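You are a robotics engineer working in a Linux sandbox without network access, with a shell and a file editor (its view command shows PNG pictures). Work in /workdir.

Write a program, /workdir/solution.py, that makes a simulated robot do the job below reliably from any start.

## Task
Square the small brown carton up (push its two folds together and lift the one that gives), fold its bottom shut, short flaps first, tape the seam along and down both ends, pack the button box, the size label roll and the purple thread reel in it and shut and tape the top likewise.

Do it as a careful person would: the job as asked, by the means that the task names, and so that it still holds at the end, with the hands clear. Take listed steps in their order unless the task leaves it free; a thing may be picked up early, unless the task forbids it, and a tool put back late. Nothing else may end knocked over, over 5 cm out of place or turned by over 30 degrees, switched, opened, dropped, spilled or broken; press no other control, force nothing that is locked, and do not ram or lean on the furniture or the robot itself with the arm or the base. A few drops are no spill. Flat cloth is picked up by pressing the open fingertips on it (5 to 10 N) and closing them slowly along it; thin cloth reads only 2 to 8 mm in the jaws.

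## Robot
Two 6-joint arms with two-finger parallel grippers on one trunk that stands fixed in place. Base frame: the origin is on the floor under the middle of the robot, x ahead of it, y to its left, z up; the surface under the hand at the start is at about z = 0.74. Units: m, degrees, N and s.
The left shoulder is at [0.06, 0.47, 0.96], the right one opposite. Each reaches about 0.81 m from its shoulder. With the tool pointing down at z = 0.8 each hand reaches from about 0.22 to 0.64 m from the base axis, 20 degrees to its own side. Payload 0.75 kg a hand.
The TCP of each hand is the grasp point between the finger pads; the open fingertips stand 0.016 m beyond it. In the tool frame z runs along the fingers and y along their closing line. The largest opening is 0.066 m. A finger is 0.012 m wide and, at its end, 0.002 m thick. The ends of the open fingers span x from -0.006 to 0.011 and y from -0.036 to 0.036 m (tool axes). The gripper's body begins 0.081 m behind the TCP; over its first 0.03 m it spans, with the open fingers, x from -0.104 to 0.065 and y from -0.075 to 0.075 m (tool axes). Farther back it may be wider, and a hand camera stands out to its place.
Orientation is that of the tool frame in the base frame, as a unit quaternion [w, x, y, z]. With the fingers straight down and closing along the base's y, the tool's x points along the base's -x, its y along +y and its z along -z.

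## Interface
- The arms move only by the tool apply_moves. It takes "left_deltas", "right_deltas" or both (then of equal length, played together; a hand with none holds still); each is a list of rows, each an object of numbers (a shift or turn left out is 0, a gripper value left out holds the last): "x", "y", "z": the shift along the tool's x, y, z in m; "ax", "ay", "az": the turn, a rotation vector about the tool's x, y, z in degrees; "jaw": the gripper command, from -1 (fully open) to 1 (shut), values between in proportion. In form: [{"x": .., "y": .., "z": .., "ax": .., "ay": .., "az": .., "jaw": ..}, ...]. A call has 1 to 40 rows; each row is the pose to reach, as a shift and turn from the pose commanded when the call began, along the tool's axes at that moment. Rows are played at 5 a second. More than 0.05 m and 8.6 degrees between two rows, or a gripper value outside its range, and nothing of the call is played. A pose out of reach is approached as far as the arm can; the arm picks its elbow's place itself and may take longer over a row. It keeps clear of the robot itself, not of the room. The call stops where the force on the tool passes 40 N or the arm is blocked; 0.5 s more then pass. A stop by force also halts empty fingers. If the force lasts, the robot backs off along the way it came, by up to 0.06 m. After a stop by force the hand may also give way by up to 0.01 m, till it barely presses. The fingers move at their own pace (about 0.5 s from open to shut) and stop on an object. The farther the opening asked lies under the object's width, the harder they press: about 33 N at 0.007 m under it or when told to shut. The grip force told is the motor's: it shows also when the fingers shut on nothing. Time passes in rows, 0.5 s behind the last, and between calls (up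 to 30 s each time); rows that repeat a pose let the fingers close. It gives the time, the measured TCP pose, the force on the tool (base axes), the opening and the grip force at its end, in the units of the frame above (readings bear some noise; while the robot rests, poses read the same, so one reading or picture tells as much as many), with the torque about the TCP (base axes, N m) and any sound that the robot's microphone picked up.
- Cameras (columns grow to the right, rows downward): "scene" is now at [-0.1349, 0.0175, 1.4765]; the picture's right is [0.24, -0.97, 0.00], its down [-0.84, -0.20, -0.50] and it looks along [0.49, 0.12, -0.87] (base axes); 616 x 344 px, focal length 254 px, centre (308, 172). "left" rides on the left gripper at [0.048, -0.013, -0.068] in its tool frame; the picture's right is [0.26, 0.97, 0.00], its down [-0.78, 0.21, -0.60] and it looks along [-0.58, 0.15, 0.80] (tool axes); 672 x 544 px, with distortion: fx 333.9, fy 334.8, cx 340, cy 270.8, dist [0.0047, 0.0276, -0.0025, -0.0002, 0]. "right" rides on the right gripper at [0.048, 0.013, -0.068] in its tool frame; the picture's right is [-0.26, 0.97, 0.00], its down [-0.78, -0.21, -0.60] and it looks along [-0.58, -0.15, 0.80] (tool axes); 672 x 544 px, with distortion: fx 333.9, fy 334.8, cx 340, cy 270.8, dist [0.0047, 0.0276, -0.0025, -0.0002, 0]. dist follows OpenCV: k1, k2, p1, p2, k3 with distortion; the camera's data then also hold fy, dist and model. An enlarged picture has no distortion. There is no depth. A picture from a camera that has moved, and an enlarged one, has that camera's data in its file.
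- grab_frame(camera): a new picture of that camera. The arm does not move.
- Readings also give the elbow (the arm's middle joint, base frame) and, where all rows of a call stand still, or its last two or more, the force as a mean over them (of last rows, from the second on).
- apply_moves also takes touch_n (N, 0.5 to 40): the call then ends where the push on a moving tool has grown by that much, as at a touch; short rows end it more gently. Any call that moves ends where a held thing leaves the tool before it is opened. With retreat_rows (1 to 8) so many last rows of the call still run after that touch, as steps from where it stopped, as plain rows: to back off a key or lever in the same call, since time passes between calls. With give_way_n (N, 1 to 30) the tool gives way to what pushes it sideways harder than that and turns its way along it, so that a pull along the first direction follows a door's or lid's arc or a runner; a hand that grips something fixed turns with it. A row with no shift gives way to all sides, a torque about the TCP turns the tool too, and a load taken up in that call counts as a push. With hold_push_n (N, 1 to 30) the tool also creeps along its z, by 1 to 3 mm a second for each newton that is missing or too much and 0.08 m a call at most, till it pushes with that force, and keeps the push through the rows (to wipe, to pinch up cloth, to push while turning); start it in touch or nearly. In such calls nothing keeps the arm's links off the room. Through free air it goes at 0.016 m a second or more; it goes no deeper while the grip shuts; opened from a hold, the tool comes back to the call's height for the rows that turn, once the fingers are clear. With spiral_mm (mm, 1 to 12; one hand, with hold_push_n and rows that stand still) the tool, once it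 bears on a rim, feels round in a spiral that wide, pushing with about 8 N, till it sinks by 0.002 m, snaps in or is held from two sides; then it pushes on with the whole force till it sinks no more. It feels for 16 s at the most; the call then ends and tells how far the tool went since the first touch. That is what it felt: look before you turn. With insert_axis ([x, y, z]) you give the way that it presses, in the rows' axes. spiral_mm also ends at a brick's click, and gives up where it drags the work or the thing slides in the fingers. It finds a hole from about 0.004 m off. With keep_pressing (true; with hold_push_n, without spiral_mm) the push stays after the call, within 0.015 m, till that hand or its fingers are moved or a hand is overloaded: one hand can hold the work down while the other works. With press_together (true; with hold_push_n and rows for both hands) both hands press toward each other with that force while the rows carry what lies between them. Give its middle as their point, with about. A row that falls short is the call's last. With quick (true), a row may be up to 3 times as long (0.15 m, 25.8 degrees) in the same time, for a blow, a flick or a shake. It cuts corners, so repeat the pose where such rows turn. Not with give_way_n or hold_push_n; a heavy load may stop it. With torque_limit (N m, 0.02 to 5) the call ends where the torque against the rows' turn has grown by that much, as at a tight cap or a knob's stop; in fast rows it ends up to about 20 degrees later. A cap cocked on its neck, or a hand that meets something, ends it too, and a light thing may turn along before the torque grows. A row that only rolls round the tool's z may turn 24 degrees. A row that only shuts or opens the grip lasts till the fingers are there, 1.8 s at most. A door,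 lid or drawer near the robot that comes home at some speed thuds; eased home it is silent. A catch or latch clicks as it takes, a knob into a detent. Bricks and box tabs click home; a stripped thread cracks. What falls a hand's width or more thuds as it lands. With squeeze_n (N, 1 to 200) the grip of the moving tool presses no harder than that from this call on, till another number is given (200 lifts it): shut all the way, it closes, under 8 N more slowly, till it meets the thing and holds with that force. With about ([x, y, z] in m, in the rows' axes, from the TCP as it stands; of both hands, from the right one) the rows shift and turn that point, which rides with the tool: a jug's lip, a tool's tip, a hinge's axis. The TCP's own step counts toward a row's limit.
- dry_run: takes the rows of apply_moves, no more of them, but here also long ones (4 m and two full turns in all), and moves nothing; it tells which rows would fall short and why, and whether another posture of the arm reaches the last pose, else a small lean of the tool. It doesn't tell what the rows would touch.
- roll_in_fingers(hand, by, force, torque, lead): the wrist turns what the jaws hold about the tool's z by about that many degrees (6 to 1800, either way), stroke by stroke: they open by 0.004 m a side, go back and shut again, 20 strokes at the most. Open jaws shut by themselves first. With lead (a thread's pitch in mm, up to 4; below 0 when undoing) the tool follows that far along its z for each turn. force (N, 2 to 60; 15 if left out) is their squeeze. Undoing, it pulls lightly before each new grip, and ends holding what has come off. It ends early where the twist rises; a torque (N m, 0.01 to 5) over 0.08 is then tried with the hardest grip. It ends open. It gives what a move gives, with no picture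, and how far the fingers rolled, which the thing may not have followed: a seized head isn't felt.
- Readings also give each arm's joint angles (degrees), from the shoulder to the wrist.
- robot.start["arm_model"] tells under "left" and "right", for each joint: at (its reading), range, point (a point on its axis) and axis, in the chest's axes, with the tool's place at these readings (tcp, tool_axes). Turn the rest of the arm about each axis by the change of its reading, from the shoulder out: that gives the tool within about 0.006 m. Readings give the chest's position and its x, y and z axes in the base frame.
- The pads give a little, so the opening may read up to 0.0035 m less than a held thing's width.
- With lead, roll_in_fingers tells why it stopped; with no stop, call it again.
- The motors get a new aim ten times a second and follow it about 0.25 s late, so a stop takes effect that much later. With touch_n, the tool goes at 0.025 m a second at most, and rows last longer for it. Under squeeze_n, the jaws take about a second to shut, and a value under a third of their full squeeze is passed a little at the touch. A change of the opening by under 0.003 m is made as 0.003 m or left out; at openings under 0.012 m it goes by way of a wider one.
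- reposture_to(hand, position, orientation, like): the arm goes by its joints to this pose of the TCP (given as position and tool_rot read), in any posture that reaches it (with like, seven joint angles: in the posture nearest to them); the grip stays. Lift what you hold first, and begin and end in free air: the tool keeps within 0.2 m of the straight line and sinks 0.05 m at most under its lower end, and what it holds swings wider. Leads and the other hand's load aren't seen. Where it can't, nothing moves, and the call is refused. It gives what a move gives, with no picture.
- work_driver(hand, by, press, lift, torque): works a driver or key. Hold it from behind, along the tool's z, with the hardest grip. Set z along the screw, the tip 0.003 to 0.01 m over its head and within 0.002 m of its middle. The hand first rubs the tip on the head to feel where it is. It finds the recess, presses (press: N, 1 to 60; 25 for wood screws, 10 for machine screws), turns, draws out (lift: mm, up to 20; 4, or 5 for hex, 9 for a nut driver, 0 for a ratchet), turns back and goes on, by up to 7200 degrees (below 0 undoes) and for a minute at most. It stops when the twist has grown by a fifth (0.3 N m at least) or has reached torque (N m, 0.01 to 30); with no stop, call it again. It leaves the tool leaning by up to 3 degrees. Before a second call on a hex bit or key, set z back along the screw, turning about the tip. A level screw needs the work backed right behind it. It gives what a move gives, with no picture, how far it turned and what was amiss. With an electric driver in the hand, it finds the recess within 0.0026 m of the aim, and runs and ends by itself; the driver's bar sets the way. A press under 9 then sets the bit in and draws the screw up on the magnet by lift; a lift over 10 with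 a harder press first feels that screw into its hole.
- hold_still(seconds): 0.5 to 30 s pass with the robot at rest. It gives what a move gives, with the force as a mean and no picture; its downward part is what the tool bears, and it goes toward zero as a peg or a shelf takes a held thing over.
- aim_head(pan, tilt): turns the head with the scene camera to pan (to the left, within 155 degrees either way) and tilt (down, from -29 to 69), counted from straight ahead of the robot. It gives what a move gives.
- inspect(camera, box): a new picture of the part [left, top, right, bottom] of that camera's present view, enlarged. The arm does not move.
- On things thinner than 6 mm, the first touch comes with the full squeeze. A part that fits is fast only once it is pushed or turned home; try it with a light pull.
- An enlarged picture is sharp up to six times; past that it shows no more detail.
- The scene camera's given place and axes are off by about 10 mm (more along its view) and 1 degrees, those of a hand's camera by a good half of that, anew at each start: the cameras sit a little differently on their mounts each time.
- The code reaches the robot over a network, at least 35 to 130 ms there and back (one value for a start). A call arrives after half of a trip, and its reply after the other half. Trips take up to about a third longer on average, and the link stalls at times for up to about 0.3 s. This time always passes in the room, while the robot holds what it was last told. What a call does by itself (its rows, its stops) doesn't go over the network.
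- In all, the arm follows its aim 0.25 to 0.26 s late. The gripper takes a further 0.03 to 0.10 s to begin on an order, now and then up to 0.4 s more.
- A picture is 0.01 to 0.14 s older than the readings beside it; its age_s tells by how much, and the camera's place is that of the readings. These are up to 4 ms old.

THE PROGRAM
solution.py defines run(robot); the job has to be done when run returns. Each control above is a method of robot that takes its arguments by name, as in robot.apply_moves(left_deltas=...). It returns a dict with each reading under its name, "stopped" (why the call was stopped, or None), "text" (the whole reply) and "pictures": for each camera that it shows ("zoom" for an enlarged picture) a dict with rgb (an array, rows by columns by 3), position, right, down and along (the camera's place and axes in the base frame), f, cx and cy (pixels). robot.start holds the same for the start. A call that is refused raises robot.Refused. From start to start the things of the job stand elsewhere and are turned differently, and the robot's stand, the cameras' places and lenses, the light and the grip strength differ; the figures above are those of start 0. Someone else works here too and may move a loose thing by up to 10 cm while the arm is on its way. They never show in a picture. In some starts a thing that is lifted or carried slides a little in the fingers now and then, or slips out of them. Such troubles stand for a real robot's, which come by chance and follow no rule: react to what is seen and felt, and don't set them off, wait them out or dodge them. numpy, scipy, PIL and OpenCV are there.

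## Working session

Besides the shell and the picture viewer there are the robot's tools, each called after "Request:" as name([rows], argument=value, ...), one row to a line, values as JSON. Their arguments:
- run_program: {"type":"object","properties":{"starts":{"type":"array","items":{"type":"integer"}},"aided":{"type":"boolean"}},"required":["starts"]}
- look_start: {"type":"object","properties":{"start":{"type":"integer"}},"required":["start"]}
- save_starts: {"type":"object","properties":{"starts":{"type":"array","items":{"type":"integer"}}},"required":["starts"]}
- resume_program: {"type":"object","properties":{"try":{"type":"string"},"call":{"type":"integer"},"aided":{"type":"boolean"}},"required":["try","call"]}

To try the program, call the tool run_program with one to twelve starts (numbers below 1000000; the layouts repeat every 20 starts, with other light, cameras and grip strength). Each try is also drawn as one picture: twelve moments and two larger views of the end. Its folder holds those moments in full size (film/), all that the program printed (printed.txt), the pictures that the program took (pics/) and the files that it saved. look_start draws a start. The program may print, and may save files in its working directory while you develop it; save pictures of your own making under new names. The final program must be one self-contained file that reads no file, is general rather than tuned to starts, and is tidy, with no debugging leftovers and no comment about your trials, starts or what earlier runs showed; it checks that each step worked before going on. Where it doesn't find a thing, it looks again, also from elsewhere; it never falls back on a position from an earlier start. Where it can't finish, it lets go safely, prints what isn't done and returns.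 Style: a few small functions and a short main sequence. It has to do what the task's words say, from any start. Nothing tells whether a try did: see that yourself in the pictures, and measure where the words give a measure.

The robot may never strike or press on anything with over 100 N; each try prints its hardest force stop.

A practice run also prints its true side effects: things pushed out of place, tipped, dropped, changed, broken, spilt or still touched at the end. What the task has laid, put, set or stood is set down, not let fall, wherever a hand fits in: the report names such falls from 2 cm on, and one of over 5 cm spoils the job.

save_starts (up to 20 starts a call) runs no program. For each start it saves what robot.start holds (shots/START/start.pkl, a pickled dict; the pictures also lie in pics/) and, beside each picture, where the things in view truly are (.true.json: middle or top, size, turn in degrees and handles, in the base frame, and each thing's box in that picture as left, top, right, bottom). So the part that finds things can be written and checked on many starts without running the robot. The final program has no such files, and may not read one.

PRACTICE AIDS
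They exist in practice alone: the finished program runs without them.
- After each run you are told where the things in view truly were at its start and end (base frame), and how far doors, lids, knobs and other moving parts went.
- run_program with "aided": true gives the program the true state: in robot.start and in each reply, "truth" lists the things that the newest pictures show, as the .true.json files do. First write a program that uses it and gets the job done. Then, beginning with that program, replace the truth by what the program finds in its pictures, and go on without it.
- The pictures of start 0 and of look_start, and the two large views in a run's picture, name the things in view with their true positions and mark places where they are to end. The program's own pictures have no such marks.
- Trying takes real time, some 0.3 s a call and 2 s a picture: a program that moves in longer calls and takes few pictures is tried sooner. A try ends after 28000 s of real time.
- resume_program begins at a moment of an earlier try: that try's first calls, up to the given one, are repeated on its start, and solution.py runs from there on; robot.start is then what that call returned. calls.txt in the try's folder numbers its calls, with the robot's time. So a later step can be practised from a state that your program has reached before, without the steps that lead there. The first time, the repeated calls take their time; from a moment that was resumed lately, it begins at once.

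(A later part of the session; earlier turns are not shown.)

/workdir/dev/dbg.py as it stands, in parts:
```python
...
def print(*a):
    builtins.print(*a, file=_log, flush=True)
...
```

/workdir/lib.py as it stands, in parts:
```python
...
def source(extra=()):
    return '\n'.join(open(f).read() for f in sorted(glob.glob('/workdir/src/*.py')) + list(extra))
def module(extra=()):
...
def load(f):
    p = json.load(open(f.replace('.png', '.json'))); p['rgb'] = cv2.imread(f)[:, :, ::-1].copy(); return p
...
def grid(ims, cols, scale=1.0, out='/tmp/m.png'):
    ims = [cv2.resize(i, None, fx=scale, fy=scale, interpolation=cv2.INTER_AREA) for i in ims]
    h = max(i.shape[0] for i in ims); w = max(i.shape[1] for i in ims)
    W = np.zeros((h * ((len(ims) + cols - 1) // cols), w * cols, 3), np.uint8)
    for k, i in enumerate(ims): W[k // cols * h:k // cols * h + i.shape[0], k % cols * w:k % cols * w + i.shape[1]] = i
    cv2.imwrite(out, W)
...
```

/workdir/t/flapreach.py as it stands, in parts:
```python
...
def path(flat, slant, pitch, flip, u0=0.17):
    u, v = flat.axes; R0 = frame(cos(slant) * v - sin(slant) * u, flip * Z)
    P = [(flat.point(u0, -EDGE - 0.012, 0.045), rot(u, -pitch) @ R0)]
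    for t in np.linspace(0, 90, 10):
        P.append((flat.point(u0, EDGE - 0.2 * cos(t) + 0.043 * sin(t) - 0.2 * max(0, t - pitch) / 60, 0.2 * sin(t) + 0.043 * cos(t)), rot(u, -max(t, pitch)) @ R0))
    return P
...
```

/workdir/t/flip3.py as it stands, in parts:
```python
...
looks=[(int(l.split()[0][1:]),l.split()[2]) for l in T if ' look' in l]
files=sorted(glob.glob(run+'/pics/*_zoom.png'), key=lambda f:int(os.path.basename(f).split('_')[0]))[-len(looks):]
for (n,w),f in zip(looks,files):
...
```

Request:
run_program(starts=[230,231,232,233,234,235,236,237,238,239])

```text
start 230: the program ran to its end; ended at 1673 s after 665 calls; force stops 0; side effects: none; picture: runs/115_start230/film.png
truly, at the start (base frame, m): small brown carton middle [0.377, -0.115, 0.742], turned -90.0 degrees; button box middle [0.303, 0.113, 0.756], turned 119.0 degrees; small brown carton inside top [0.335, -0.115, 0.808], turned -90.0 degrees; size label roll middle [0.464, 0.099, 0.755], turned 118.0 degrees; purple thread reel middle [0.543, 0.099, 0.769], turned 142.0 degrees; small brown carton back bottom flap middle [0.296, -0.245, 0.75], turned to 0.0 degrees (shut 90.0, open 0.0); small brown carton back wall middle [0.377, -0.245, 0.75], turned to 178.0 degrees (shut 90.0, open 0.0); small brown carton front bottom flap middle [0.296, -0.115, 0.742], turned to 0.0 degrees (shut 90.0, open 0.0); green thumb knob middle [0.349, 0.21, 0.757], turned -90.0 degrees; small brown carton left bottom flap middle [0.3, -0.085, 0.748], turned to 0.0 degrees (shut 90.0, open 0.0); small brown carton left wall middle [0.377, -0.085, 0.748], turned to 2.0 degrees (shut 90.0, open 0.0); blue thumb knob middle [0.401, 0.21, 0.757], turned -90.0 degrees; tension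 spring middle [0.349, 0.26, 0.757], turned -90.0 degrees; small brown carton back top flap middle [0.458, -0.245, 0.75], turned to 0.0 degrees (shut 90.0, open 0.0); small brown carton left top flap middle [0.454, -0.085, 0.748], turned to 0.0 degrees (shut 90.0, open 0.0); small brown carton front top flap middle [0.458, -0.115, 0.742], turned to 0.0 degrees (shut 90.0, open 0.0)
truly, at the end (base frame, m): small brown carton middle [0.395, -0.065, 0.79], turned -36.0 degrees; button box middle [0.33, -0.093, 0.763], turned 60.0 degrees; small brown carton inside top [0.356, -0.119, 0.748], turned -36.0 degrees; size label roll middle [0.406, -0.115, 0.762], turned -80.0 degrees; purple thread reel middle [0.343, -0.158, 0.772], turned -40.0 degrees; tension spring middle [0.349, 0.26, 0.757], turned -90.0 degrees; eyelet bar middle [0.362, 0.44, 0.75], turned -88.0 degrees; tension spring middle [0.401, 0.26, 0.757], turned -90.0 degrees; green thumb knob middle [0.349, 0.21, 0.757], turned -90.0 degrees; red tape gun middle [0.438, -0.458, 0.769], turned 10.0 degrees; blue thumb knob middle [0.401, 0.21, 0.757], turned -90.0 degrees; tension spring middle [0.453, 0.26, 0.757], turned -90.0 degrees; spring peg board middle [0.427, 0.235, 0.747], turned -90.0 degrees; yellow t-shirt middle [0.436, -0.707, 0.763], its own corners (two of the hem, then the upper outer ends) [[0.347, -0.727, 0.742], [0.417, -0.786, 0.755], [0.492, -0.795, 0.751], [0.401, -0.606, 0.741]], the middle of its top edge [0.543, -0.74, 0.754], 24% lying open; yellow thumb knob middle [0.453, 0.21, 0.757], turned -90.0 degrees; tension spring middle [0.505, 0.26, 0.757], turned -90.0 degrees
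truly, parts that move: small brown carton back bottom flap turns from 90 (shut) to 0 (open) degrees: 0 at the start, -2 to 90.4 on the way, 90 at the end; small brown carton back wall turns from 90 (shut) to 0 (open) degrees: 178 at the start, 47.9 to 178 on the way, 91.8 at the end; small brown carton front bottom flap turns from 90 (shut) to 0 (open) degrees: 0 at the start, -1.4 to 90.4 on the way, 90 at the end; small brown carton left bottom flap turns from 90 (shut) to 0 (open) degrees: 0 at the start, 0 to 143.3 on the way, 89.7 at the end; small brown carton left wall turns from 90 (shut) to 0 (open) degrees: 2 at the start, 2 to 132.1 on the way, 88.2 at the end; small brown carton back top flap turns from 90 (shut) to 0 (open) degrees: 0 at the start, -1.3 to 90.4 on the way, 87.5 at the end; small brown carton left top flap turns from 90 (shut) to 0 (open) degrees: 0 at the start, -0.7 to 139.8 on the way, 90 at the end; small brown carton front top flap turns from 90 (shut) to 0 (open) degrees: 0 at the start, -1.6 to 90.4 on the way, 90.4 at the end
The carton is packed and taped.

start 231: the program ran to its end; ended at 1602 s after 628 calls; force stops 0; side effects: none; picture: runs/115_start231/film.png
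truly, at the start (base frame, m): small brown carton middle [0.477, -0.015, 0.742], turned -90.0 degrees; button box middle [0.45, 0.182, 0.756], turned -127.0 degrees; small brown carton inside top [0.435, -0.015, 0.808], turned -90.0 degrees; size label roll middle [0.542, 0.146, 0.755], turned 175.0 degrees; purple thread reel middle [0.683, 0.195, 0.769], turned 120.0 degrees; small brown carton back bottom flap middle [0.396, -0.145, 0.75], turned to 0.0 degrees (shut 90.0, open 0.0); green thumb knob middle [0.449, 0.31, 0.757], turned -90.0 degrees; blue thumb knob middle [0.501, 0.31, 0.757], turned -90.0 degrees; tension spring middle [0.449, 0.36, 0.757], turned -90.0 degrees; small brown carton front bottom flap middle [0.396, -0.015, 0.742], turned to 0.0 degrees (shut 90.0, open 0.0); small brown carton back wall middle [0.477, -0.145, 0.75], turned to 178.0 degrees (shut 90.0, open 0.0); tension spring middle [0.501, 0.36, 0.757], turned -90.0 degrees; small brown carton left bottom flap middle [0.4, 0.015, 0.748], turned to 0.0 degrees (shut 90.0, open 0.0); yellow thumb knob middle [0.553, 0.31, 0.757], turned -90.0 degrees; spring peg board middle [0.527, 0.335, 0.747], turned -90.0 degrees; tension spring middle [0.553, 0.36, 0.757], turned -90.0 degrees
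truly, at the end (base frame, m): small brown carton middle [0.434, -0.054, 0.79], turned -37.0 degrees; button box middle [0.374, -0.065, 0.763], turned -127.0 degrees; purple thread reel middle [0.383, -0.145, 0.774], turned -167.0 degrees; tension spring middle [0.449, 0.36, 0.757], turned -90.0 degrees; green thumb knob middle [0.449, 0.31, 0.757], turned -90.0 degrees; tension spring middle [0.501, 0.36, 0.757], turned -90.0 degrees; blue thumb knob middle [0.501, 0.31, 0.757], turned -90.0 degrees; yellow t-shirt middle [0.536, -0.607, 0.763], its own corners (two of the hem, then the upper outer ends) [[0.447, -0.627, 0.742], [0.517, -0.686, 0.755], [0.591, -0.695, 0.751], [0.501, -0.506, 0.741]], the middle of its top edge [0.643, -0.64, 0.754], 24% lying open; eyelet bar middle [0.462, 0.54, 0.75], turned -88.0 degrees; spring peg board middle [0.527, 0.335, 0.747], turned -90.0 degrees; tension spring middle [0.553, 0.36, 0.757], turned -90.0 degrees; yellow thumb knob middle [0.553, 0.31, 0.757], turned -90.0 degrees
truly, parts that move: small brown carton back bottom flap turns from 90 (shut) to 0 (open) degrees: 0 at the start, -3.2 to 90.4 on the way, 90 at the end; small brown carton front bottom flap turns from 90 (shut) to 0 (open) degrees: 0 at the start, -1.5 to 90.4 on the way, 90 at the end; small brown carton back wall turns from 90 (shut) to 0 (open) degrees: 178 at the start, 47.1 to 178 on the way, 92.8 at the end; small brown carton left bottom flap turns from 90 (shut) to 0 (open) degrees: 0 at the start, -1.4 to 146.4 on the way, 89.7 at the end; small brown carton right bottom flap turns from 90 (shut) to 0 (open) degrees: -0 at the start, -0 to 143 on the way, 89.6 at the end; small brown carton left wall turns from 90 (shut) to 0 (open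) degrees: 2 at the start, 2 to 132.9 on the way, 87.2 at the end; small brown carton left top flap turns from 90 (shut) to 0 (open) degrees: 0 at the start, -0.3 to 145 on the way, 90 at the end; small brown carton front top flap turns from 90 (shut) to 0 (open) degrees: 0 at the start, -1.4 to 90.4 on the way, 90.4 at the end
The carton is packed and taped.

start 232: the program ran to its end; ended at 1516 s after 598 calls; force stops 0; side effects: none; picture: runs/115_start232/film.png
truly, at the start (base frame, m): small brown carton middle [0.387, -0.248, 0.742], turned -98.0 degrees; button box middle [0.328, 0.02, 0.756], turned -165.0 degrees; small brown carton inside top [0.346, -0.243, 0.808], turned -98.0 degrees; size label roll middle [0.367, -0.063, 0.755], turned 95.0 degrees; purple thread reel middle [0.52, -0.057, 0.769], turned -29.0 degrees; small brown carton left bottom flap middle [0.315, -0.208, 0.748], turned to 0.0 degrees (shut 90.0, open 0.0); green thumb knob middle [0.399, 0.11, 0.757], turned -90.0 degrees; small brown carton front bottom flap middle [0.307, -0.237, 0.742], turned to 0.0 degrees (shut 90.0, open 0.0); small brown carton left wall middle [0.391, -0.219, 0.748], turned to 2.0 degrees (shut 90.0, open 0.0); blue thumb knob middle [0.451, 0.11, 0.757], turned -90.0 degrees; small brown carton back top flap middle [0.45, -0.388, 0.75], turned to 0.0 degrees (shut 90.0, open 0.0); yellow thumb knob middle [0.503, 0.11, 0.757], turned -90.0 degrees; small brown carton back wall middle [0.369, -0.377, 0.75], turned to 178.0 degrees (shut 90.0, open 0.0); spring peg board middle [0.477, 0.135, 0.747], turned -90.0 degrees; small brown carton left top flap middle [0.468, -0.229, 0.748], turned to 0.0 degrees (shut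 90.0, open 0.0); red tape gun middle [0.462, -0.558, 0.769], turned 5.0 degrees
truly, at the end (base frame, m): small brown carton middle [0.44, -0.097, 0.79], turned -34.0 degrees; button box middle [0.378, -0.115, 0.763], turned -129.0 degrees; size label roll middle [0.45, -0.147, 0.762], turned 179.0 degrees; purple thread reel middle [0.389, -0.184, 0.772], turned 145.0 degrees; eyelet bar middle [0.412, 0.34, 0.75], turned -88.0 degrees; red tape gun middle [0.463, -0.561, 0.769], turned 6.0 degrees; green thumb knob middle [0.399, 0.11, 0.757], turned -90.0 degrees; disc peg board middle [0.477, 0.545, 0.753], turned -90.0 degrees; blue thumb knob middle [0.451, 0.11, 0.757], turned -90.0 degrees; tension spring middle [0.503, 0.16, 0.757], turned -90.0 degrees; small brown carton back top flap middle [0.385, -0.182, 0.838], turned to 89.6 degrees (shut 90.0, open 0.0)
truly, parts that move: small brown carton left bottom flap turns from 90 (shut) to 0 (open) degrees: 0 at the start, -0.9 to 143.2 on the way, 89.7 at the end; small brown carton front bottom flap turns from 90 (shut) to 0 (open) degrees: 0 at the start, -1.5 to 90.4 on the way, 90 at the end; small brown carton left wall turns from 90 (shut) to 0 (open) degrees: 2 at the start, 2 to 133.3 on the way, 89.1 at the end; small brown carton back top flap turns from 90 (shut) to 0 (open) degrees: 0 at the start, -1.9 to 90.4 on the way, 89.6 at the end; small brown carton back wall turns from 90 (shut) to 0 (open) degrees: 178 at the start, 46.7 to 178 on the way, 90.9 at the end; small brown carton left top flap turns from 90 (shut) to 0 (open) degrees: 0 at the start, -0.9 to 144.3 on the way, 90 at the end; small brown carton back bottom flap turns from 90 (shut) to 0 (open) degrees: 0 at the start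, -3.3 to 90.4 on the way, 90 at the end; small brown carton front top flap turns from 90 (shut) to 0 (open) degrees: 0 at the start, -1.4 to 90.4 on the way, 90.4 at the end
The carton is packed and taped.

start 233: the program ran to its end; ended at 1690 s after 662 calls; force stops 0; side effects: none; picture: runs/115_start233/film.png
truly, at the start (base frame, m): button box middle [0.572, 0.003, 0.756], turned -18.0 degrees; small brown carton inside top [0.321, -0.253, 0.808], turned -73.0 degrees; size label roll middle [0.294, -0.04, 0.755], turned -21.0 degrees; purple thread reel middle [0.391, -0.043, 0.769], turned -178.0 degrees; disc peg board middle [0.427, 0.545, 0.753], turned -90.0 degrees; guide bridge middle [0.332, 0.775, 0.748], turned -87.0 degrees; eyelet bar middle [0.362, 0.34, 0.75], turned -88.0 degrees; small brown carton back bottom flap middle [0.322, -0.389, 0.75], turned to 0.0 degrees (shut 90.0, open 0.0); small brown carton back wall middle [0.4, -0.365, 0.75], turned to 178.0 degrees (shut 90.0, open 0.0); small brown carton back top flap middle [0.478, -0.341, 0.75], turned to 0.0 degrees (shut 90.0, open 0.0); small brown carton front bottom flap middle [0.284, -0.265, 0.742], turned to 0.0 degrees (shut 90.0, open 0.0); small brown carton left bottom flap middle [0.279, -0.235, 0.748], turned to 0.0 degrees (shut 90.0, open 0.0); tension unit leaflet middle [0.656, 0.34, 0.88], turned -90.0 degrees; small brown carton left wall middle [0.353, -0.212, 0.748], turned to 2.0 degrees (shut 90.0, open 0.0); red tape gun middle [0.404, -0.568, 0.769], turned 10.0 degrees; eyelet jig base middle [0.46, 0.9, 0.787], turned -90.0 degrees
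truly, at the end (base frame, m): eyelet bar middle [0.362, 0.34, 0.75], turned -88.0 degrees; red tape gun middle [0.416, -0.568, 0.769], turned 12.0 degrees; disc peg board middle [0.427, 0.545, 0.753], turned -90.0 degrees; green thumb knob middle [0.349, 0.11, 0.757], turned -90.0 degrees; small brown carton back top flap middle [0.372, -0.226, 0.838], turned to 90.1 degrees (shut 90.0, open 0.0); small brown carton back wall middle [0.353, -0.253, 0.79], turned to 92.7 degrees (shut 90.0, open 0.0); blue thumb knob middle [0.401, 0.11, 0.757], turned -90.0 degrees; spring peg board middle [0.427, 0.135, 0.747], turned -90.0 degrees; small brown carton right top flap middle [0.44, -0.235, 0.834], turned to 90.0 degrees (shut 90.0, open 0.0); yellow thumb knob middle [0.453, 0.11, 0.757], turned -90.0 degrees; yellow t-shirt middle [0.436, -0.807, 0.763], its own corners (two of the hem, then the upper outer ends) [[0.347, -0.827, 0.742], [0.417, -0.886, 0.755], [0.491, -0.895, 0.751], [0.401, -0.706, 0.741]], the middle of its top edge [0.543, -0.84, 0.754], 24% lying open
truly, parts that move: small brown carton back bottom flap turns from 90 (shut) to 0 (open) degrees: 0 at the start, -1 to 90.4 on the way, 90 at the end; small brown carton back wall turns from 90 (shut) to 0 (open) degrees: 178 at the start, 46.3 to 178 on the way, 92.7 at the end; small brown carton back top flap turns from 90 (shut) to 0 (open) degrees: 0 at the start, -2.6 to 90.4 on the way, 90.1 at the end; small brown carton front bottom flap turns from 90 (shut) to 0 (open) degrees: 0 at the start, -1.5 to 90.4 on the way, 90 at the end; small brown carton left bottom flap turns from 90 (shut) to 0 (open) degrees: 0 at the start, -0.7 to 144.8 on the way, 89.6 at the end; small brown carton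 left wall turns from 90 (shut) to 0 (open) degrees: 2 at the start, 2 to 133.7 on the way, 87.3 at the end; small brown carton front top flap turns from 90 (shut) to 0 (open) degrees: 0 at the start, -1.2 to 90.4 on the way, 90.4 at the end; small brown carton left top flap turns from 90 (shut) to 0 (open) degrees: 0 at the start, -0.6 to 145 on the way, 90 at the end
The carton is packed and taped.

start 234: the program ran to its end; ended at 1531 s after 571 calls; force stops 0; side effects: none; picture: runs/115_start234/film.png
truly, at the start (base frame, m): small brown carton middle [0.404, -0.177, 0.742], turned -103.0 degrees; button box middle [0.343, 0.044, 0.756], turned -17.0 degrees; small brown carton inside top [0.363, -0.167, 0.808], turned -103.0 degrees; size label roll middle [0.458, 0.054, 0.755], turned -153.0 degrees; purple thread reel middle [0.453, -0.02, 0.769], turned -180.0 degrees; green thumb knob middle [0.399, 0.16, 0.757], turned -90.0 degrees; blue thumb knob middle [0.451, 0.16, 0.757], turned -90.0 degrees; tension spring middle [0.399, 0.21, 0.757], turned -90.0 degrees; small brown carton back top flap middle [0.454, -0.322, 0.75], turned to 0.0 degrees (shut 90.0, open 0.0); small brown carton left bottom flap middle [0.335, -0.13, 0.748], turned to 0.0 degrees (shut 90.0, open 0.0); yellow thumb knob middle [0.503, 0.16, 0.757], turned -90.0 degrees; small brown carton back wall middle [0.375, -0.304, 0.75], turned to 178.0 degrees (shut 90.0, open 0.0); spring peg board middle [0.477, 0.185, 0.747], turned -90.0 degrees; small brown carton left wall middle [0.411, -0.148, 0.748], turned to 2.0 degrees (shut 90.0, open 0.0); small brown carton front bottom flap middle [0.325, -0.159, 0.742], turned to 0.0 degrees (shut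 90.0, open 0.0); small brown carton back bottom flap middle [0.295, -0.285, 0.75], turned to 0.0 degrees (shut 90.0, open 0.0)
truly, at the end (base frame, m): small brown carton middle [0.41, -0.103, 0.79], turned -37.0 degrees; button box middle [0.351, -0.116, 0.763], turned 52.0 degrees; small brown carton inside top [0.371, -0.156, 0.748], turned -37.0 degrees; size label roll middle [0.418, -0.158, 0.762], turned -173.0 degrees; purple thread reel middle [0.358, -0.19, 0.772], turned -60.0 degrees; eyelet bar middle [0.412, 0.39, 0.75], turned -88.0 degrees; tension spring middle [0.399, 0.21, 0.757], turned -90.0 degrees; green thumb knob middle [0.399, 0.16, 0.757], turned -90.0 degrees; red tape gun middle [0.515, -0.544, 0.769], turned -8.0 degrees; blue thumb knob middle [0.451, 0.16, 0.757], turned -90.0 degrees; spring peg board middle [0.477, 0.185, 0.747], turned -90.0 degrees; small brown carton back top flap middle [0.356, -0.187, 0.838], turned to 89.9 degrees (shut 90.0, open 0.0); small brown carton back wall middle [0.336, -0.214, 0.79], turned to 92.9 degrees (shut 90.0, open 0.0); yellow t-shirt middle [0.486, -0.757, 0.763], its own corners (two of the hem, then the upper outer ends) [[0.397, -0.777, 0.742], [0.467, -0.836, 0.755], [0.541, -0.845, 0.751], [0.451, -0.656, 0.741]], the middle of its top edge [0.593, -0.79, 0.754], 24% lying open; small brown carton right top flap middle [0.423, -0.198, 0.834], turned to 90.2 degrees (shut 90.0, open 0.0); yellow thumb knob middle [0.503, 0.16, 0.757], turned -90.0 degrees
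truly, parts that move: small brown carton back top flap turns from 90 (shut) to 0 (open) degrees: 0 at the start, -0.6 to 90.4 on the way, 89.9 at the end; small brown carton left bottom flap turns from 90 (shut) to 0 (open) degrees: 0 at the start, -0.9 to 145.4 on the way, 89.7 at the end; small brown carton back wall turns from 90 (shut) to 0 (open) degrees: 178 at the start, 46.8 to 178 on the way, 92.9 at the end; small brown carton left wall turns from 90 (shut) to 0 (open) degrees: 2 at the start, 2 to 133.2 on the way, 87.1 at the end; small brown carton front bottom flap turns from 90 (shut) to 0 (open) degrees: 0 at the start, -1.4 to 90.4 on the way, 90 at the end; small brown carton back bottom flap turns from 90 (shut) to 0 (open) degrees: 0 at the start, -2.5 to 90.4 on the way, 90 at the end; small brown carton right bottom flap turns from 90 (shut) to 0 (open) degrees: -0 at the start, -0 to 143.4 on the way, 89.6 at the end; small brown carton left top flap turns from 90 (shut) to 0 (open) degrees: 0 at the start, -0.2 to 145 on the way, 90 at the end
The carton is packed and taped.

start 235: the program ran to its end; ended at 1947 s after 776 calls; force stops 1, the hardest at 40 N; side effects: none; picture: runs/115_start235/film.png
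truly, at the start (base frame, m): small brown carton middle [0.343, -0.107, 0.742], turned -102.0 degrees; button box middle [0.306, 0.078, 0.756], turned 87.0 degrees; small brown carton inside top [0.302, -0.098, 0.808], turned -102.0 degrees; size label roll middle [0.432, 0.062, 0.755], turned -145.0 degrees; purple thread reel middle [0.486, 0.164, 0.769], turned 69.0 degrees; small brown carton left wall middle [0.35, -0.077, 0.748], turned to 2.0 degrees (shut 90.0, open 0.0); small brown carton back wall middle [0.316, -0.234, 0.75], turned to 178.0 degrees (shut 90.0, open 0.0); small brown carton left bottom flap middle [0.274, -0.061, 0.748], turned to 0.0 degrees (shut 90.0, open 0.0); small brown carton front bottom flap middle [0.264, -0.09, 0.742], turned to 0.0 degrees (shut 90.0, open 0.0); small brown carton back bottom flap middle [0.237, -0.217, 0.75], turned to 0.0 degrees (shut 90.0, open 0.0); small brown carton left top flap middle [0.425, -0.093, 0.748], turned to 0.0 degrees (shut 90.0, open 0.0); small brown carton front top flap middle [0.423, -0.124, 0.742], turned to 0.0 degrees (shut 90.0, open 0.0); small brown carton back top flap middle [0.396, -0.251, 0.75], turned to 0.0 degrees (shut 90.0, open 0.0); carton leaflet middle [0.621, -0.12, 0.873], turned -92.0 degrees; green thumb knob middle [0.349, 0.26, 0.757], turned -90.0 degrees; blue thumb knob middle [0.401, 0.26, 0.757], turned -90.0 degrees
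truly, at the end (base frame, m): small brown carton middle [0.323, -0.181, 0.79], turned 147.0 degrees; button box middle [0.331, -0.082, 0.763], turned 57.0 degrees; small brown carton inside top [0.36, -0.125, 0.748], turned 147.0 degrees; size label roll middle [0.406, -0.116, 0.762], turned -165.0 degrees; purple thread reel middle [0.349, -0.161, 0.774], turned -175.0 degrees; tension spring middle [0.349, 0.31, 0.757], turned -90.0 degrees; green thumb knob middle [0.349, 0.26, 0.757], turned -90.0 degrees; tension spring middle [0.401, 0.31, 0.757], turned -90.0 degrees; blue thumb knob middle [0.401, 0.26, 0.757], turned -90.0 degrees; eyelet bar middle [0.362, 0.49, 0.75], turned -88.0 degrees; tension spring middle [0.453, 0.31, 0.757], turned -90.0 degrees; yellow t-shirt middle [0.436, -0.657, 0.763], its own corners (two of the hem, then the upper outer ends) [[0.347, -0.677, 0.742], [0.417, -0.736, 0.755], [0.491, -0.745, 0.751], [0.401, -0.556, 0.741]], the middle of its top edge [0.543, -0.69, 0.754], 24% lying open; spring peg board middle [0.427, 0.285, 0.747], turned -90.0 degrees; yellow thumb knob middle [0.453, 0.26, 0.757], turned -90.0 degrees; red thumb knob middle [0.505, 0.26, 0.757], turned -90.0 degrees; red tape gun middle [0.53, -0.435, 0.769], turned -1.0 degrees
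truly, parts that move: small brown carton left wall turns from 90 (shut) to 0 (open) degrees: 2 at the start, 2 to 132.9 on the way, 87.8 at the end; small brown carton back wall turns from 90 (shut) to 0 (open) degrees: 178 at the start, 47.1 to 178 on the way, 92.2 at the end; small brown carton left bottom flap turns from 90 (shut) to 0 (open) degrees: 0 at the start, -4 to 141.7 on the way, 89.7 at the end; small brown carton front bottom flap turns from 90 (shut) to 0 (open) degrees: 0 at the start, -0.9 to 90.4 on the way, 90 at the end; small brown carton back bottom flap turns from 90 (shut) to 0 (open) degrees: 0 at the start, -2.2 to 90.4 on the way, 90 at the end; small brown carton left top flap turns from 90 (shut) to 0 (open) degrees: 0 at the start, -0.7 to 142.7 on the way, 90.1 at the end; small brown carton front top flap turns from 90 (shut) to 0 (open) degrees: 0 at the start, -9.6 to 90.4 on the way, 90.2 at the end; small brown carton back top flap turns from 90 (shut) to 0 (open) degrees: 0 at the start, -2.3 to 90.4 on the way, 90.4 at the end
The carton is packed and taped.

start 236: the program ran to its end; ended at 1565 s after 602 calls; force stops 0; side effects: none; picture: runs/115_start236/film.png
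truly, at the start (base frame, m): small brown carton middle [0.361, -0.127, 0.742], turned -87.0 degrees; button box middle [0.302, 0.139, 0.756], turned -161.0 degrees; small brown carton inside top [0.319, -0.128, 0.808], turned -87.0 degrees; size label roll middle [0.324, 0.035, 0.755], turned 93.0 degrees; purple thread reel middle [0.397, 0.042, 0.769], turned -80.0 degrees; green thumb knob middle [0.349, 0.21, 0.757], turned -90.0 degrees; blue thumb knob middle [0.401, 0.21, 0.757], turned -90.0 degrees; small brown carton back wall middle [0.367, -0.256, 0.75], turned to 178.0 degrees (shut 90.0, open 0.0); small brown carton back top flap middle [0.448, -0.253, 0.75], turned to 0.0 degrees (shut 90.0, open 0.0); tension spring middle [0.349, 0.26, 0.757], turned -90.0 degrees; yellow thumb knob middle [0.453, 0.21, 0.757], turned -90.0 degrees; small brown carton back bottom flap middle [0.285, -0.26, 0.75], turned to 0.0 degrees (shut 90.0, open 0.0); tension spring middle [0.401, 0.26, 0.757], turned -90.0 degrees; spring peg board middle [0.427, 0.235, 0.747], turned -90.0 degrees; tension spring middle [0.453, 0.26, 0.757], turned -90.0 degrees; red thumb knob middle [0.505, 0.21, 0.757], turned -90.0 degrees
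truly, at the end (base frame, m): small brown carton middle [0.35, -0.221, 0.79], turned 146.0 degrees; button box middle [0.363, -0.124, 0.763], turned 57.0 degrees; small brown carton inside top [0.387, -0.165, 0.748], turned 146.0 degrees; size label roll middle [0.432, -0.156, 0.762], turned 170.0 degrees; purple thread reel middle [0.37, -0.203, 0.772], turned 64.0 degrees; tension spring middle [0.349, 0.26, 0.757], turned -90.0 degrees; eyelet bar middle [0.362, 0.44, 0.75], turned -88.0 degrees; tension spring middle [0.401, 0.26, 0.757], turned -90.0 degrees; green thumb knob middle [0.349, 0.21, 0.757], turned -90.0 degrees; red tape gun middle [0.447, -0.477, 0.769], turned 11.0 degrees; blue thumb knob middle [0.401, 0.21, 0.757], turned -90.0 degrees; tension spring middle [0.453, 0.26, 0.757], turned -90.0 degrees; spring peg board middle [0.427, 0.235, 0.747], turned -90.0 degrees; yellow t-shirt middle [0.436, -0.707, 0.763], its own corners (two of the hem, then the upper outer ends) [[0.347, -0.727, 0.742], [0.417, -0.786, 0.755], [0.491, -0.795, 0.751], [0.401, -0.606, 0.741]], the middle of its top edge [0.543, -0.74, 0.754], 24% lying open; yellow thumb knob middle [0.453, 0.21, 0.757], turned -90.0 degrees; tension spring middle [0.505, 0.26, 0.757], turned -90.0 degrees
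truly, parts that move: small brown carton back wall turns from 90 (shut) to 0 (open) degrees: 178 at the start, 47.2 to 178 on the way, 91.9 at the end; small brown carton back top flap turns from 90 (shut) to 0 (open) degrees: 0 at the start, -1.5 to 90.4 on the way, 90.4 at the end; small brown carton back bottom flap turns from 90 (shut) to 0 (open) degrees: 0 at the start, -1.5 to 90.4 on the way, 90 at the end; small brown carton left wall turns from 90 (shut) to 0 (open) degrees: 2 at the start, 2 to 132.8 on the way, 88.1 at the end; small brown carton left top flap turns from 90 (shut) to 0 (open) degrees: 0 at the start, -1.3 to 141.6 on the way, 90 at the end; small brown carton front top flap turns from 90 (shut) to 0 (open) degrees: 0 at the start, -2.3 to 90.4 on the way, 90.2 at the end; small brown carton left bottom flap turns from 90 (shut) to 0 (open) degrees: 0 at the start, -1.3 to 144.5 on the way, 89.6 at the end; small brown carton front bottom flap turns from 90 (shut) to 0 (open) degrees: 0 at the start, -0.6 to 90.4 on the way, 90 at the end
The carton is packed and taped.

start 237: the program ran to its end; ended at 1609 s after 647 calls; force stops 0; side effects: none; picture: runs/115_start237/film.png
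truly, at the start (base frame, m): small brown carton middle [0.471, -0.099, 0.742], turned -100.0 degrees; button box middle [0.361, 0.068, 0.756], turned -80.0 degrees; small brown carton inside top [0.429, -0.091, 0.808], turned -100.0 degrees; size label roll middle [0.539, 0.069, 0.755], turned 62.0 degrees; purple thread reel middle [0.444, 0.061, 0.769], turned 21.0 degrees; green thumb knob middle [0.399, 0.21, 0.757], turned -90.0 degrees; blue thumb knob middle [0.451, 0.21, 0.757], turned -90.0 degrees; small brown carton left bottom flap middle [0.4, -0.056, 0.748], turned to 0.0 degrees (shut 90.0, open 0.0); tension spring middle [0.399, 0.26, 0.757], turned -90.0 degrees; yellow thumb knob middle [0.503, 0.21, 0.757], turned -90.0 degrees; tension spring middle [0.451, 0.26, 0.757], turned -90.0 degrees; small brown carton front bottom flap middle [0.391, -0.085, 0.742], turned to 0.0 degrees (shut 90.0, open 0.0); spring peg board middle [0.477, 0.235, 0.747], turned -90.0 degrees; small brown carton left wall middle [0.476, -0.069, 0.748], turned to 2.0 degrees (shut 90.0, open 0.0); small brown carton back bottom flap middle [0.368, -0.213, 0.75], turned to 0.0 degrees (shut 90.0, open 0.0); tension spring middle [0.503, 0.26, 0.757], turned -90.0 degrees
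truly, at the end (base frame, m): small brown carton middle [0.378, -0.182, 0.79], turned 147.0 degrees; button box middle [0.39, -0.082, 0.763], turned -121.0 degrees; small brown carton inside top [0.415, -0.126, 0.748], turned 147.0 degrees; size label roll middle [0.463, -0.116, 0.762], turned -52.0 degrees; purple thread reel middle [0.401, -0.162, 0.774], turned 106.0 degrees; tension spring middle [0.399, 0.26, 0.757], turned -90.0 degrees; eyelet bar middle [0.412, 0.44, 0.75], turned -88.0 degrees; green thumb knob middle [0.399, 0.21, 0.757], turned -90.0 degrees; tension spring middle [0.451, 0.26, 0.757], turned -90.0 degrees; blue thumb knob middle [0.451, 0.21, 0.757], turned -90.0 degrees; tension spring middle [0.503, 0.26, 0.757], turned -90.0 degrees; spring peg board middle [0.477, 0.235, 0.747], turned -90.0 degrees; yellow t-shirt middle [0.486, -0.707, 0.763], its own corners (two of the hem, then the upper outer ends) [[0.397, -0.727, 0.742], [0.467, -0.786, 0.755], [0.541, -0.795, 0.751], [0.451, -0.606, 0.741]], the middle of its top edge [0.593, -0.74, 0.754], 24% lying open; yellow thumb knob middle [0.503, 0.21, 0.757], turned -90.0 degrees; red tape gun middle [0.532, -0.493, 0.769], turned 8.0 degrees; tension spring middle [0.555, 0.26, 0.757], turned -90.0 degrees
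truly, parts that move: small brown carton left bottom flap turns from 90 (shut) to 0 (open) degrees: 0 at the start, 0 to 145.6 on the way, 89.7 at the end; small brown carton front bottom flap turns from 90 (shut) to 0 (open) degrees: 0 at the start, -0.8 to 90.4 on the way, 90 at the end; small brown carton left wall turns from 90 (shut) to 0 (open) degrees: 2 at the start, 2 to 133.6 on the way, 87.1 at the end; small brown carton back bottom flap turns from 90 (shut) to 0 (open) degrees: 0 at the start, -3.2 to 90.4 on the way, 90 at the end; small brown carton right bottom flap turns from 90 (shut) to 0 (open) degrees: -0 at the start, -1 to 148.8 on the way, 89.7 at the end; small brown carton back wall turns from 90 (shut) to 0 (open) degrees: 178 at the start, 46.4 to 178 on the way, 92.9 at the end; small brown carton back top flap turns from 90 (shut) to 0 (open) degrees: 0 at the start, -1.9 to 90.4 on the way, 90.4 at the end; small brown carton left top flap turns from 90 (shut) to 0 (open) degrees: 0 at the start, -1.5 to 145.4 on the way, 90.1 at the end
The carton is packed and taped.

start 238: the program ran to its end; ended at 2212 s after 911 calls; force stops 0; side effects: none; picture: runs/115_start238/film.png
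truly, at the start (base frame, m): small brown carton middle [0.418, -0.084, 0.742], turned -91.0 degrees; button box middle [0.326, 0.103, 0.756], turned -91.0 degrees; small brown carton inside top [0.375, -0.083, 0.808], turned -91.0 degrees; size label roll middle [0.444, 0.068, 0.755], turned -90.0 degrees; purple thread reel middle [0.444, 0.143, 0.769], turned 35.0 degrees; green thumb knob middle [0.399, 0.26, 0.757], turned -90.0 degrees; blue thumb knob middle [0.451, 0.26, 0.757], turned -90.0 degrees; small brown carton back bottom flap middle [0.334, -0.213, 0.75], turned to 0.0 degrees (shut 90.0, open 0.0); tension spring middle [0.399, 0.31, 0.757], turned -90.0 degrees; small brown carton back wall middle [0.416, -0.214, 0.75], turned to 178.0 degrees (shut 90.0, open 0.0); small brown carton front bottom flap middle [0.336, -0.083, 0.742], turned to 0.0 degrees (shut 90.0, open 0.0); yellow thumb knob middle [0.503, 0.26, 0.757], turned -90.0 degrees; small brown carton left bottom flap middle [0.341, -0.053, 0.748], turned to 0.0 degrees (shut 90.0, open 0.0); spring peg board middle [0.477, 0.285, 0.747], turned -90.0 degrees; small brown carton left wall middle [0.418, -0.054, 0.748], turned to 2.0 degrees (shut 90.0, open 0.0); tension spring middle [0.503, 0.31, 0.757], turned -90.0 degrees
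truly, at the end (base frame, m): small brown carton middle [0.436, -0.065, 0.79], turned -34.0 degrees; button box middle [0.369, -0.084, 0.763], turned -124.0 degrees; small brown carton inside top [0.399, -0.12, 0.748], turned -34.0 degrees; size label roll middle [0.443, -0.122, 0.762], turned -121.0 degrees; purple thread reel middle [0.387, -0.157, 0.772], turned -113.0 degrees; tension spring middle [0.399, 0.31, 0.757], turned -90.0 degrees; green thumb knob middle [0.399, 0.26, 0.757], turned -90.0 degrees; eyelet bar middle [0.412, 0.49, 0.75], turned -88.0 degrees; blue thumb knob middle [0.451, 0.26, 0.757], turned -90.0 degrees; red tape gun middle [0.452, -0.437, 0.769], turned 15.0 degrees; yellow t-shirt middle [0.486, -0.657, 0.763], its own corners (two of the hem, then the upper outer ends) [[0.397, -0.677, 0.742], [0.467, -0.736, 0.755], [0.541, -0.745, 0.751], [0.451, -0.556, 0.741]], the middle of its top edge [0.593, -0.69, 0.754], 24% lying open; spring peg board middle [0.477, 0.285, 0.747], turned -90.0 degrees; tension spring middle [0.503, 0.31, 0.757], turned -90.0 degrees; yellow thumb knob middle [0.503, 0.26, 0.757], turned -90.0 degrees; tension spring middle [0.555, 0.31, 0.757], turned -90.0 degrees; red thumb knob middle [0.555, 0.26, 0.757], turned -90.0 degrees
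truly, parts that move: small brown carton back bottom flap turns from 90 (shut) to 0 (open) degrees: 0 at the start, -3.2 to 90.4 on the way, 90 at the end; small brown carton back wall turns from 90 (shut) to 0 (open) degrees: 178 at the start, 47.9 to 178 on the way, 92.1 at the end; small brown carton front bottom flap turns from 90 (shut) to 0 (open) degrees: 0 at the start, -1.4 to 90.4 on the way, 90 at the end; small brown carton left bottom flap turns from 90 (shut) to 0 (open) degrees: 0 at the start, -0.5 to 143.9 on the way, 89.6 at the end; small brown carton left wall turns from 90 (shut) to 0 (open) degrees: 2 at the start, 2 to 132.1 on the way, 87.9 at the end; small brown carton back top flap turns from 90 (shut) to 0 (open) degrees: 0 at the start, -1.2 to 90.4 on the way, 89.9 at the end; small brown carton left top flap turns from 90 (shut) to 0 (open) degrees: 0 at the start, -0.4 to 142.6 on the way, 90 at the end; small brown carton front top flap turns from 90 (shut) to 0 (open) degrees: 0 at the start, -1.6 to 90.4 on the way, 90.4 at the end
The carton is packed and taped.

start 239: the program ran to its end; ended at 1550 s after 638 calls; force stops 0; side effects: none; picture: runs/115_start239/film.png
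truly, at the start (base frame, m): small brown carton middle [0.477, -0.015, 0.742], turned -90.0 degrees; button box middle [0.383, 0.146, 0.756], turned 47.0 degrees; small brown carton inside top [0.435, -0.015, 0.808], turned -90.0 degrees; size label roll middle [0.491, 0.146, 0.755], turned 104.0 degrees; purple thread reel middle [0.589, 0.133, 0.769], turned -42.0 degrees; small brown carton front bottom flap middle [0.396, -0.015, 0.742], turned to 0.0 degrees (shut 90.0, open 0.0); small brown carton back bottom flap middle [0.396, -0.145, 0.75], turned to 0.0 degrees (shut 90.0, open 0.0); small brown carton left bottom flap middle [0.4, 0.015, 0.748], turned to 0.0 degrees (shut 90.0, open 0.0); small brown carton left wall middle [0.477, 0.015, 0.748], turned to 2.0 degrees (shut 90.0, open 0.0); small brown carton back wall middle [0.477, -0.145, 0.75], turned to 178.0 degrees (shut 90.0, open 0.0); small brown carton left top flap middle [0.554, 0.015, 0.748], turned to 0.0 degrees (shut 90.0, open 0.0); small brown carton front top flap middle [0.558, -0.015, 0.742], turned to 0.0 degrees (shut 90.0, open 0.0); small brown carton back top flap middle [0.558, -0.145, 0.75], turned to 0.0 degrees (shut 90.0, open 0.0); green thumb knob middle [0.449, 0.31, 0.757], turned -90.0 degrees; red tape gun middle [0.526, -0.356, 0.769], turned 10.0 degrees; blue thumb knob middle [0.501, 0.31, 0.757], turned -90.0 degrees
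truly, at the end (base frame, m): small brown carton middle [0.442, -0.056, 0.79], turned -34.0 degrees; button box middle [0.38, -0.073, 0.763], turned -125.0 degrees; small brown carton inside top [0.405, -0.112, 0.748], turned -34.0 degrees; size label roll middle [0.453, -0.104, 0.762], turned 169.0 degrees; purple thread reel middle [0.398, -0.141, 0.772], turned 59.0 degrees; green thumb knob middle [0.449, 0.31, 0.757], turned -90.0 degrees; blue thumb knob middle [0.501, 0.31, 0.757], turned -90.0 degrees; yellow t-shirt middle [0.536, -0.607, 0.763], its own corners (two of the hem, then the upper outer ends) [[0.447, -0.627, 0.742], [0.517, -0.686, 0.755], [0.591, -0.695, 0.751], [0.501, -0.506, 0.741]], the middle of its top edge [0.643, -0.64, 0.754], 24% lying open; eyelet bar middle [0.462, 0.54, 0.75], turned -88.0 degrees; spring peg board middle [0.527, 0.335, 0.747], turned -90.0 degrees; yellow thumb knob middle [0.553, 0.31, 0.757], turned -90.0 degrees
truly, parts that move: small brown carton front bottom flap turns from 90 (shut) to 0 (open) degrees: 0 at the start, -1.4 to 90.4 on the way, 90 at the end; small brown carton back bottom flap turns from 90 (shut) to 0 (open) degrees: 0 at the start, -3.5 to 90.4 on the way, 90 at the end; small brown carton left bottom flap turns from 90 (shut) to 0 (open) degrees: 0 at the start, -1.2 to 142.9 on the way, 89.7 at the end; small brown carton left wall turns from 90 (shut) to 0 (open) degrees: 2 at the start, 2 to 134 on the way, 88.1 at the end; small brown carton back wall turns from 90 (shut) to 0 (open) degrees: 178 at the start, 46 to 178 on the way, 91.9 at the end; small brown carton left top flap turns from 90 (shut) to 0 (open) degrees: 0 at the start, -0.7 to 145.1 on the way, 90.1 at the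 end; small brown carton front top flap turns from 90 (shut) to 0 (open) degrees: 0 at the start, -1.3 to 90.4 on the way, 90.4 at the end; small brown carton back top flap turns from 90 (shut) to 0 (open) degrees: 0 at the start, -1.2 to 90.4 on the way, 89.9 at the end
The carton is packed and taped.
```

```bash
cd /workdir; ls runs/115_start238 runs/115_start238/film; head -3 runs/115_start238/calls.txt; python3 - <<'EOF'
import sys; sys.path.insert(0,'/workdir')
from lib import *
import os
ims=[]
for d in sorted(glob.glob('/workdir/runs/115_*')):
    F=sorted(glob.glob(d+'/pics/*_zoom.png'), key=lambda f:int(os.path.basename(f).split('_')[0]))
    # tape_shows pictures are the most enlarged ones after the calibration
    fs=[(json.load(open(f.replace('.png','.json')))['f'],f) for f in F]
    top=max(k for k,_ in fs[-6:])
    sel=[f for k,f in fs[25:] if k>0.93*top]
    print(d[-3:],[os.path.basename(f)[:-9] for f in sel])
    for f in (sel[0],sel[-1]):
        im=cv2.imread(f)[:,130:490].copy(); cv2.putText(im,d[-3:]+' '+os.path.basename(f)[:-9],(5,20),0,0.7,(0,255,255),2); ims.append(im)
grid(ims,4,0.9)
EOF
```

```text
runs/115_start238:
calls.txt
film
film.png
pics
printed.txt
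solution.py

runs/115_start238/film:
00_0s.png
01_49s.png
02_99s.png
03_162s.png
04_301s.png
05_530s.png
06_732s.png
07_959s.png
08_1185s.png
09_1463s.png
10_1809s.png
11_2212s.png
1 0.8 s apply_moves
2 7.0 s apply_moves
3 8.1 s apply_moves
230 ['724']
231 ['321', '471', '684']
232 ['655']
233 ['393', '722']
234 ['350', '629']
235 ['361', '529', '837']
236 ['351', '659']
237 ['348', '704']
238 ['632', '974']
239 ['332', '694']
```

View /tmp/m.png

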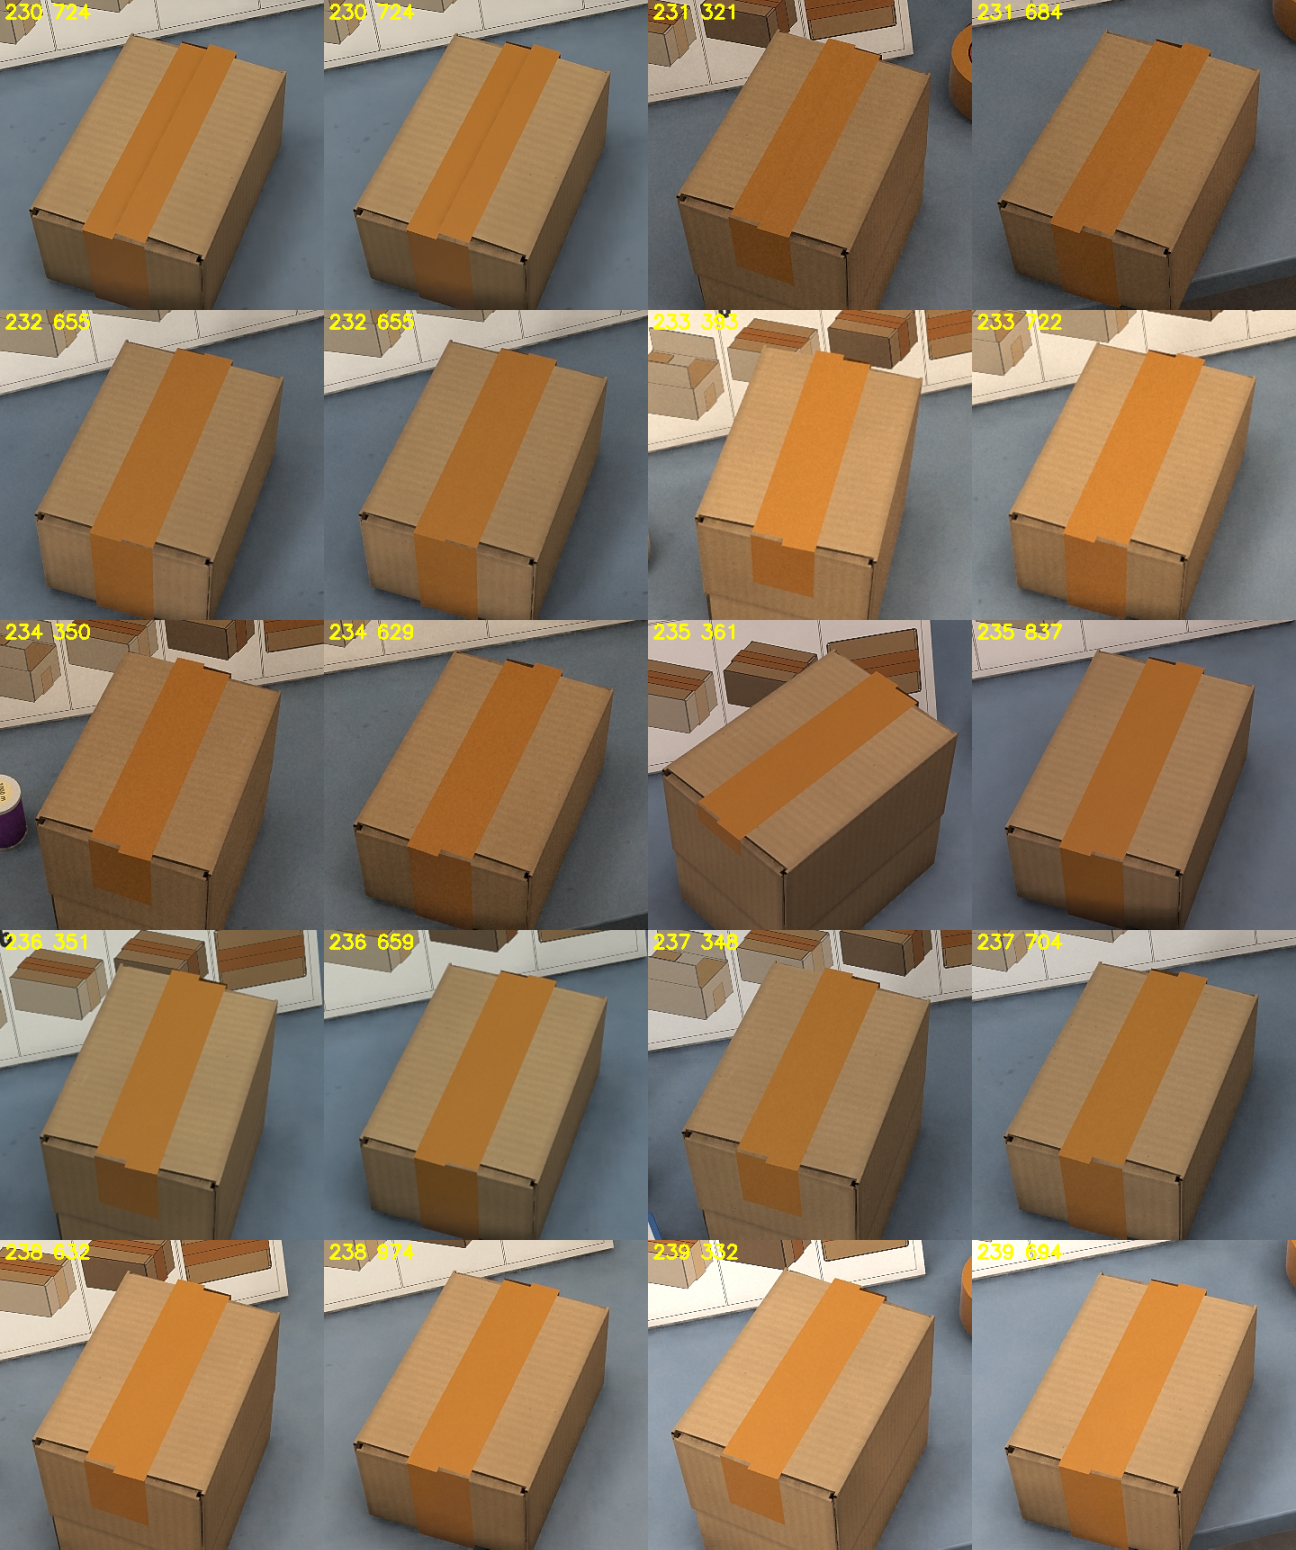

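```bash
cd /workdir && python3 - <<'EOF'
import sys; sys.path.insert(0,'/workdir')
from lib import *
import os
ims=[]
for d,a,b in (('/workdir/runs/115_start238',270,640),('/workdir/runs/115_start235',280,540)):
    F=sorted(glob.glob(d+'/pics/*_zoom.png'), key=lambda f:int(os.path.basename(f).split('_')[0]))
    for f in F:
        n=int(os.path.basename(f).split('_')[0])
        if a<=n<=b:
            im=cv2.imread(f)[:,90:530].copy(); cv2.putText(im,d[-3:]+' %d'%n,(5,30),0,1.1,(0,255,255),3); ims.append(im)
print(len(ims)); grid(ims,9,0.42)
EOF
grep -v "apply_moves$\|inspect$\|reposture_to$\|hold_still$" runs/115_start235/calls.txt | head -20
```

```text
73
6 10.9 s aim_head
7 10.9 s grab_frame
40 52.4 s aim_head
41 52.5 s grab_frame
```

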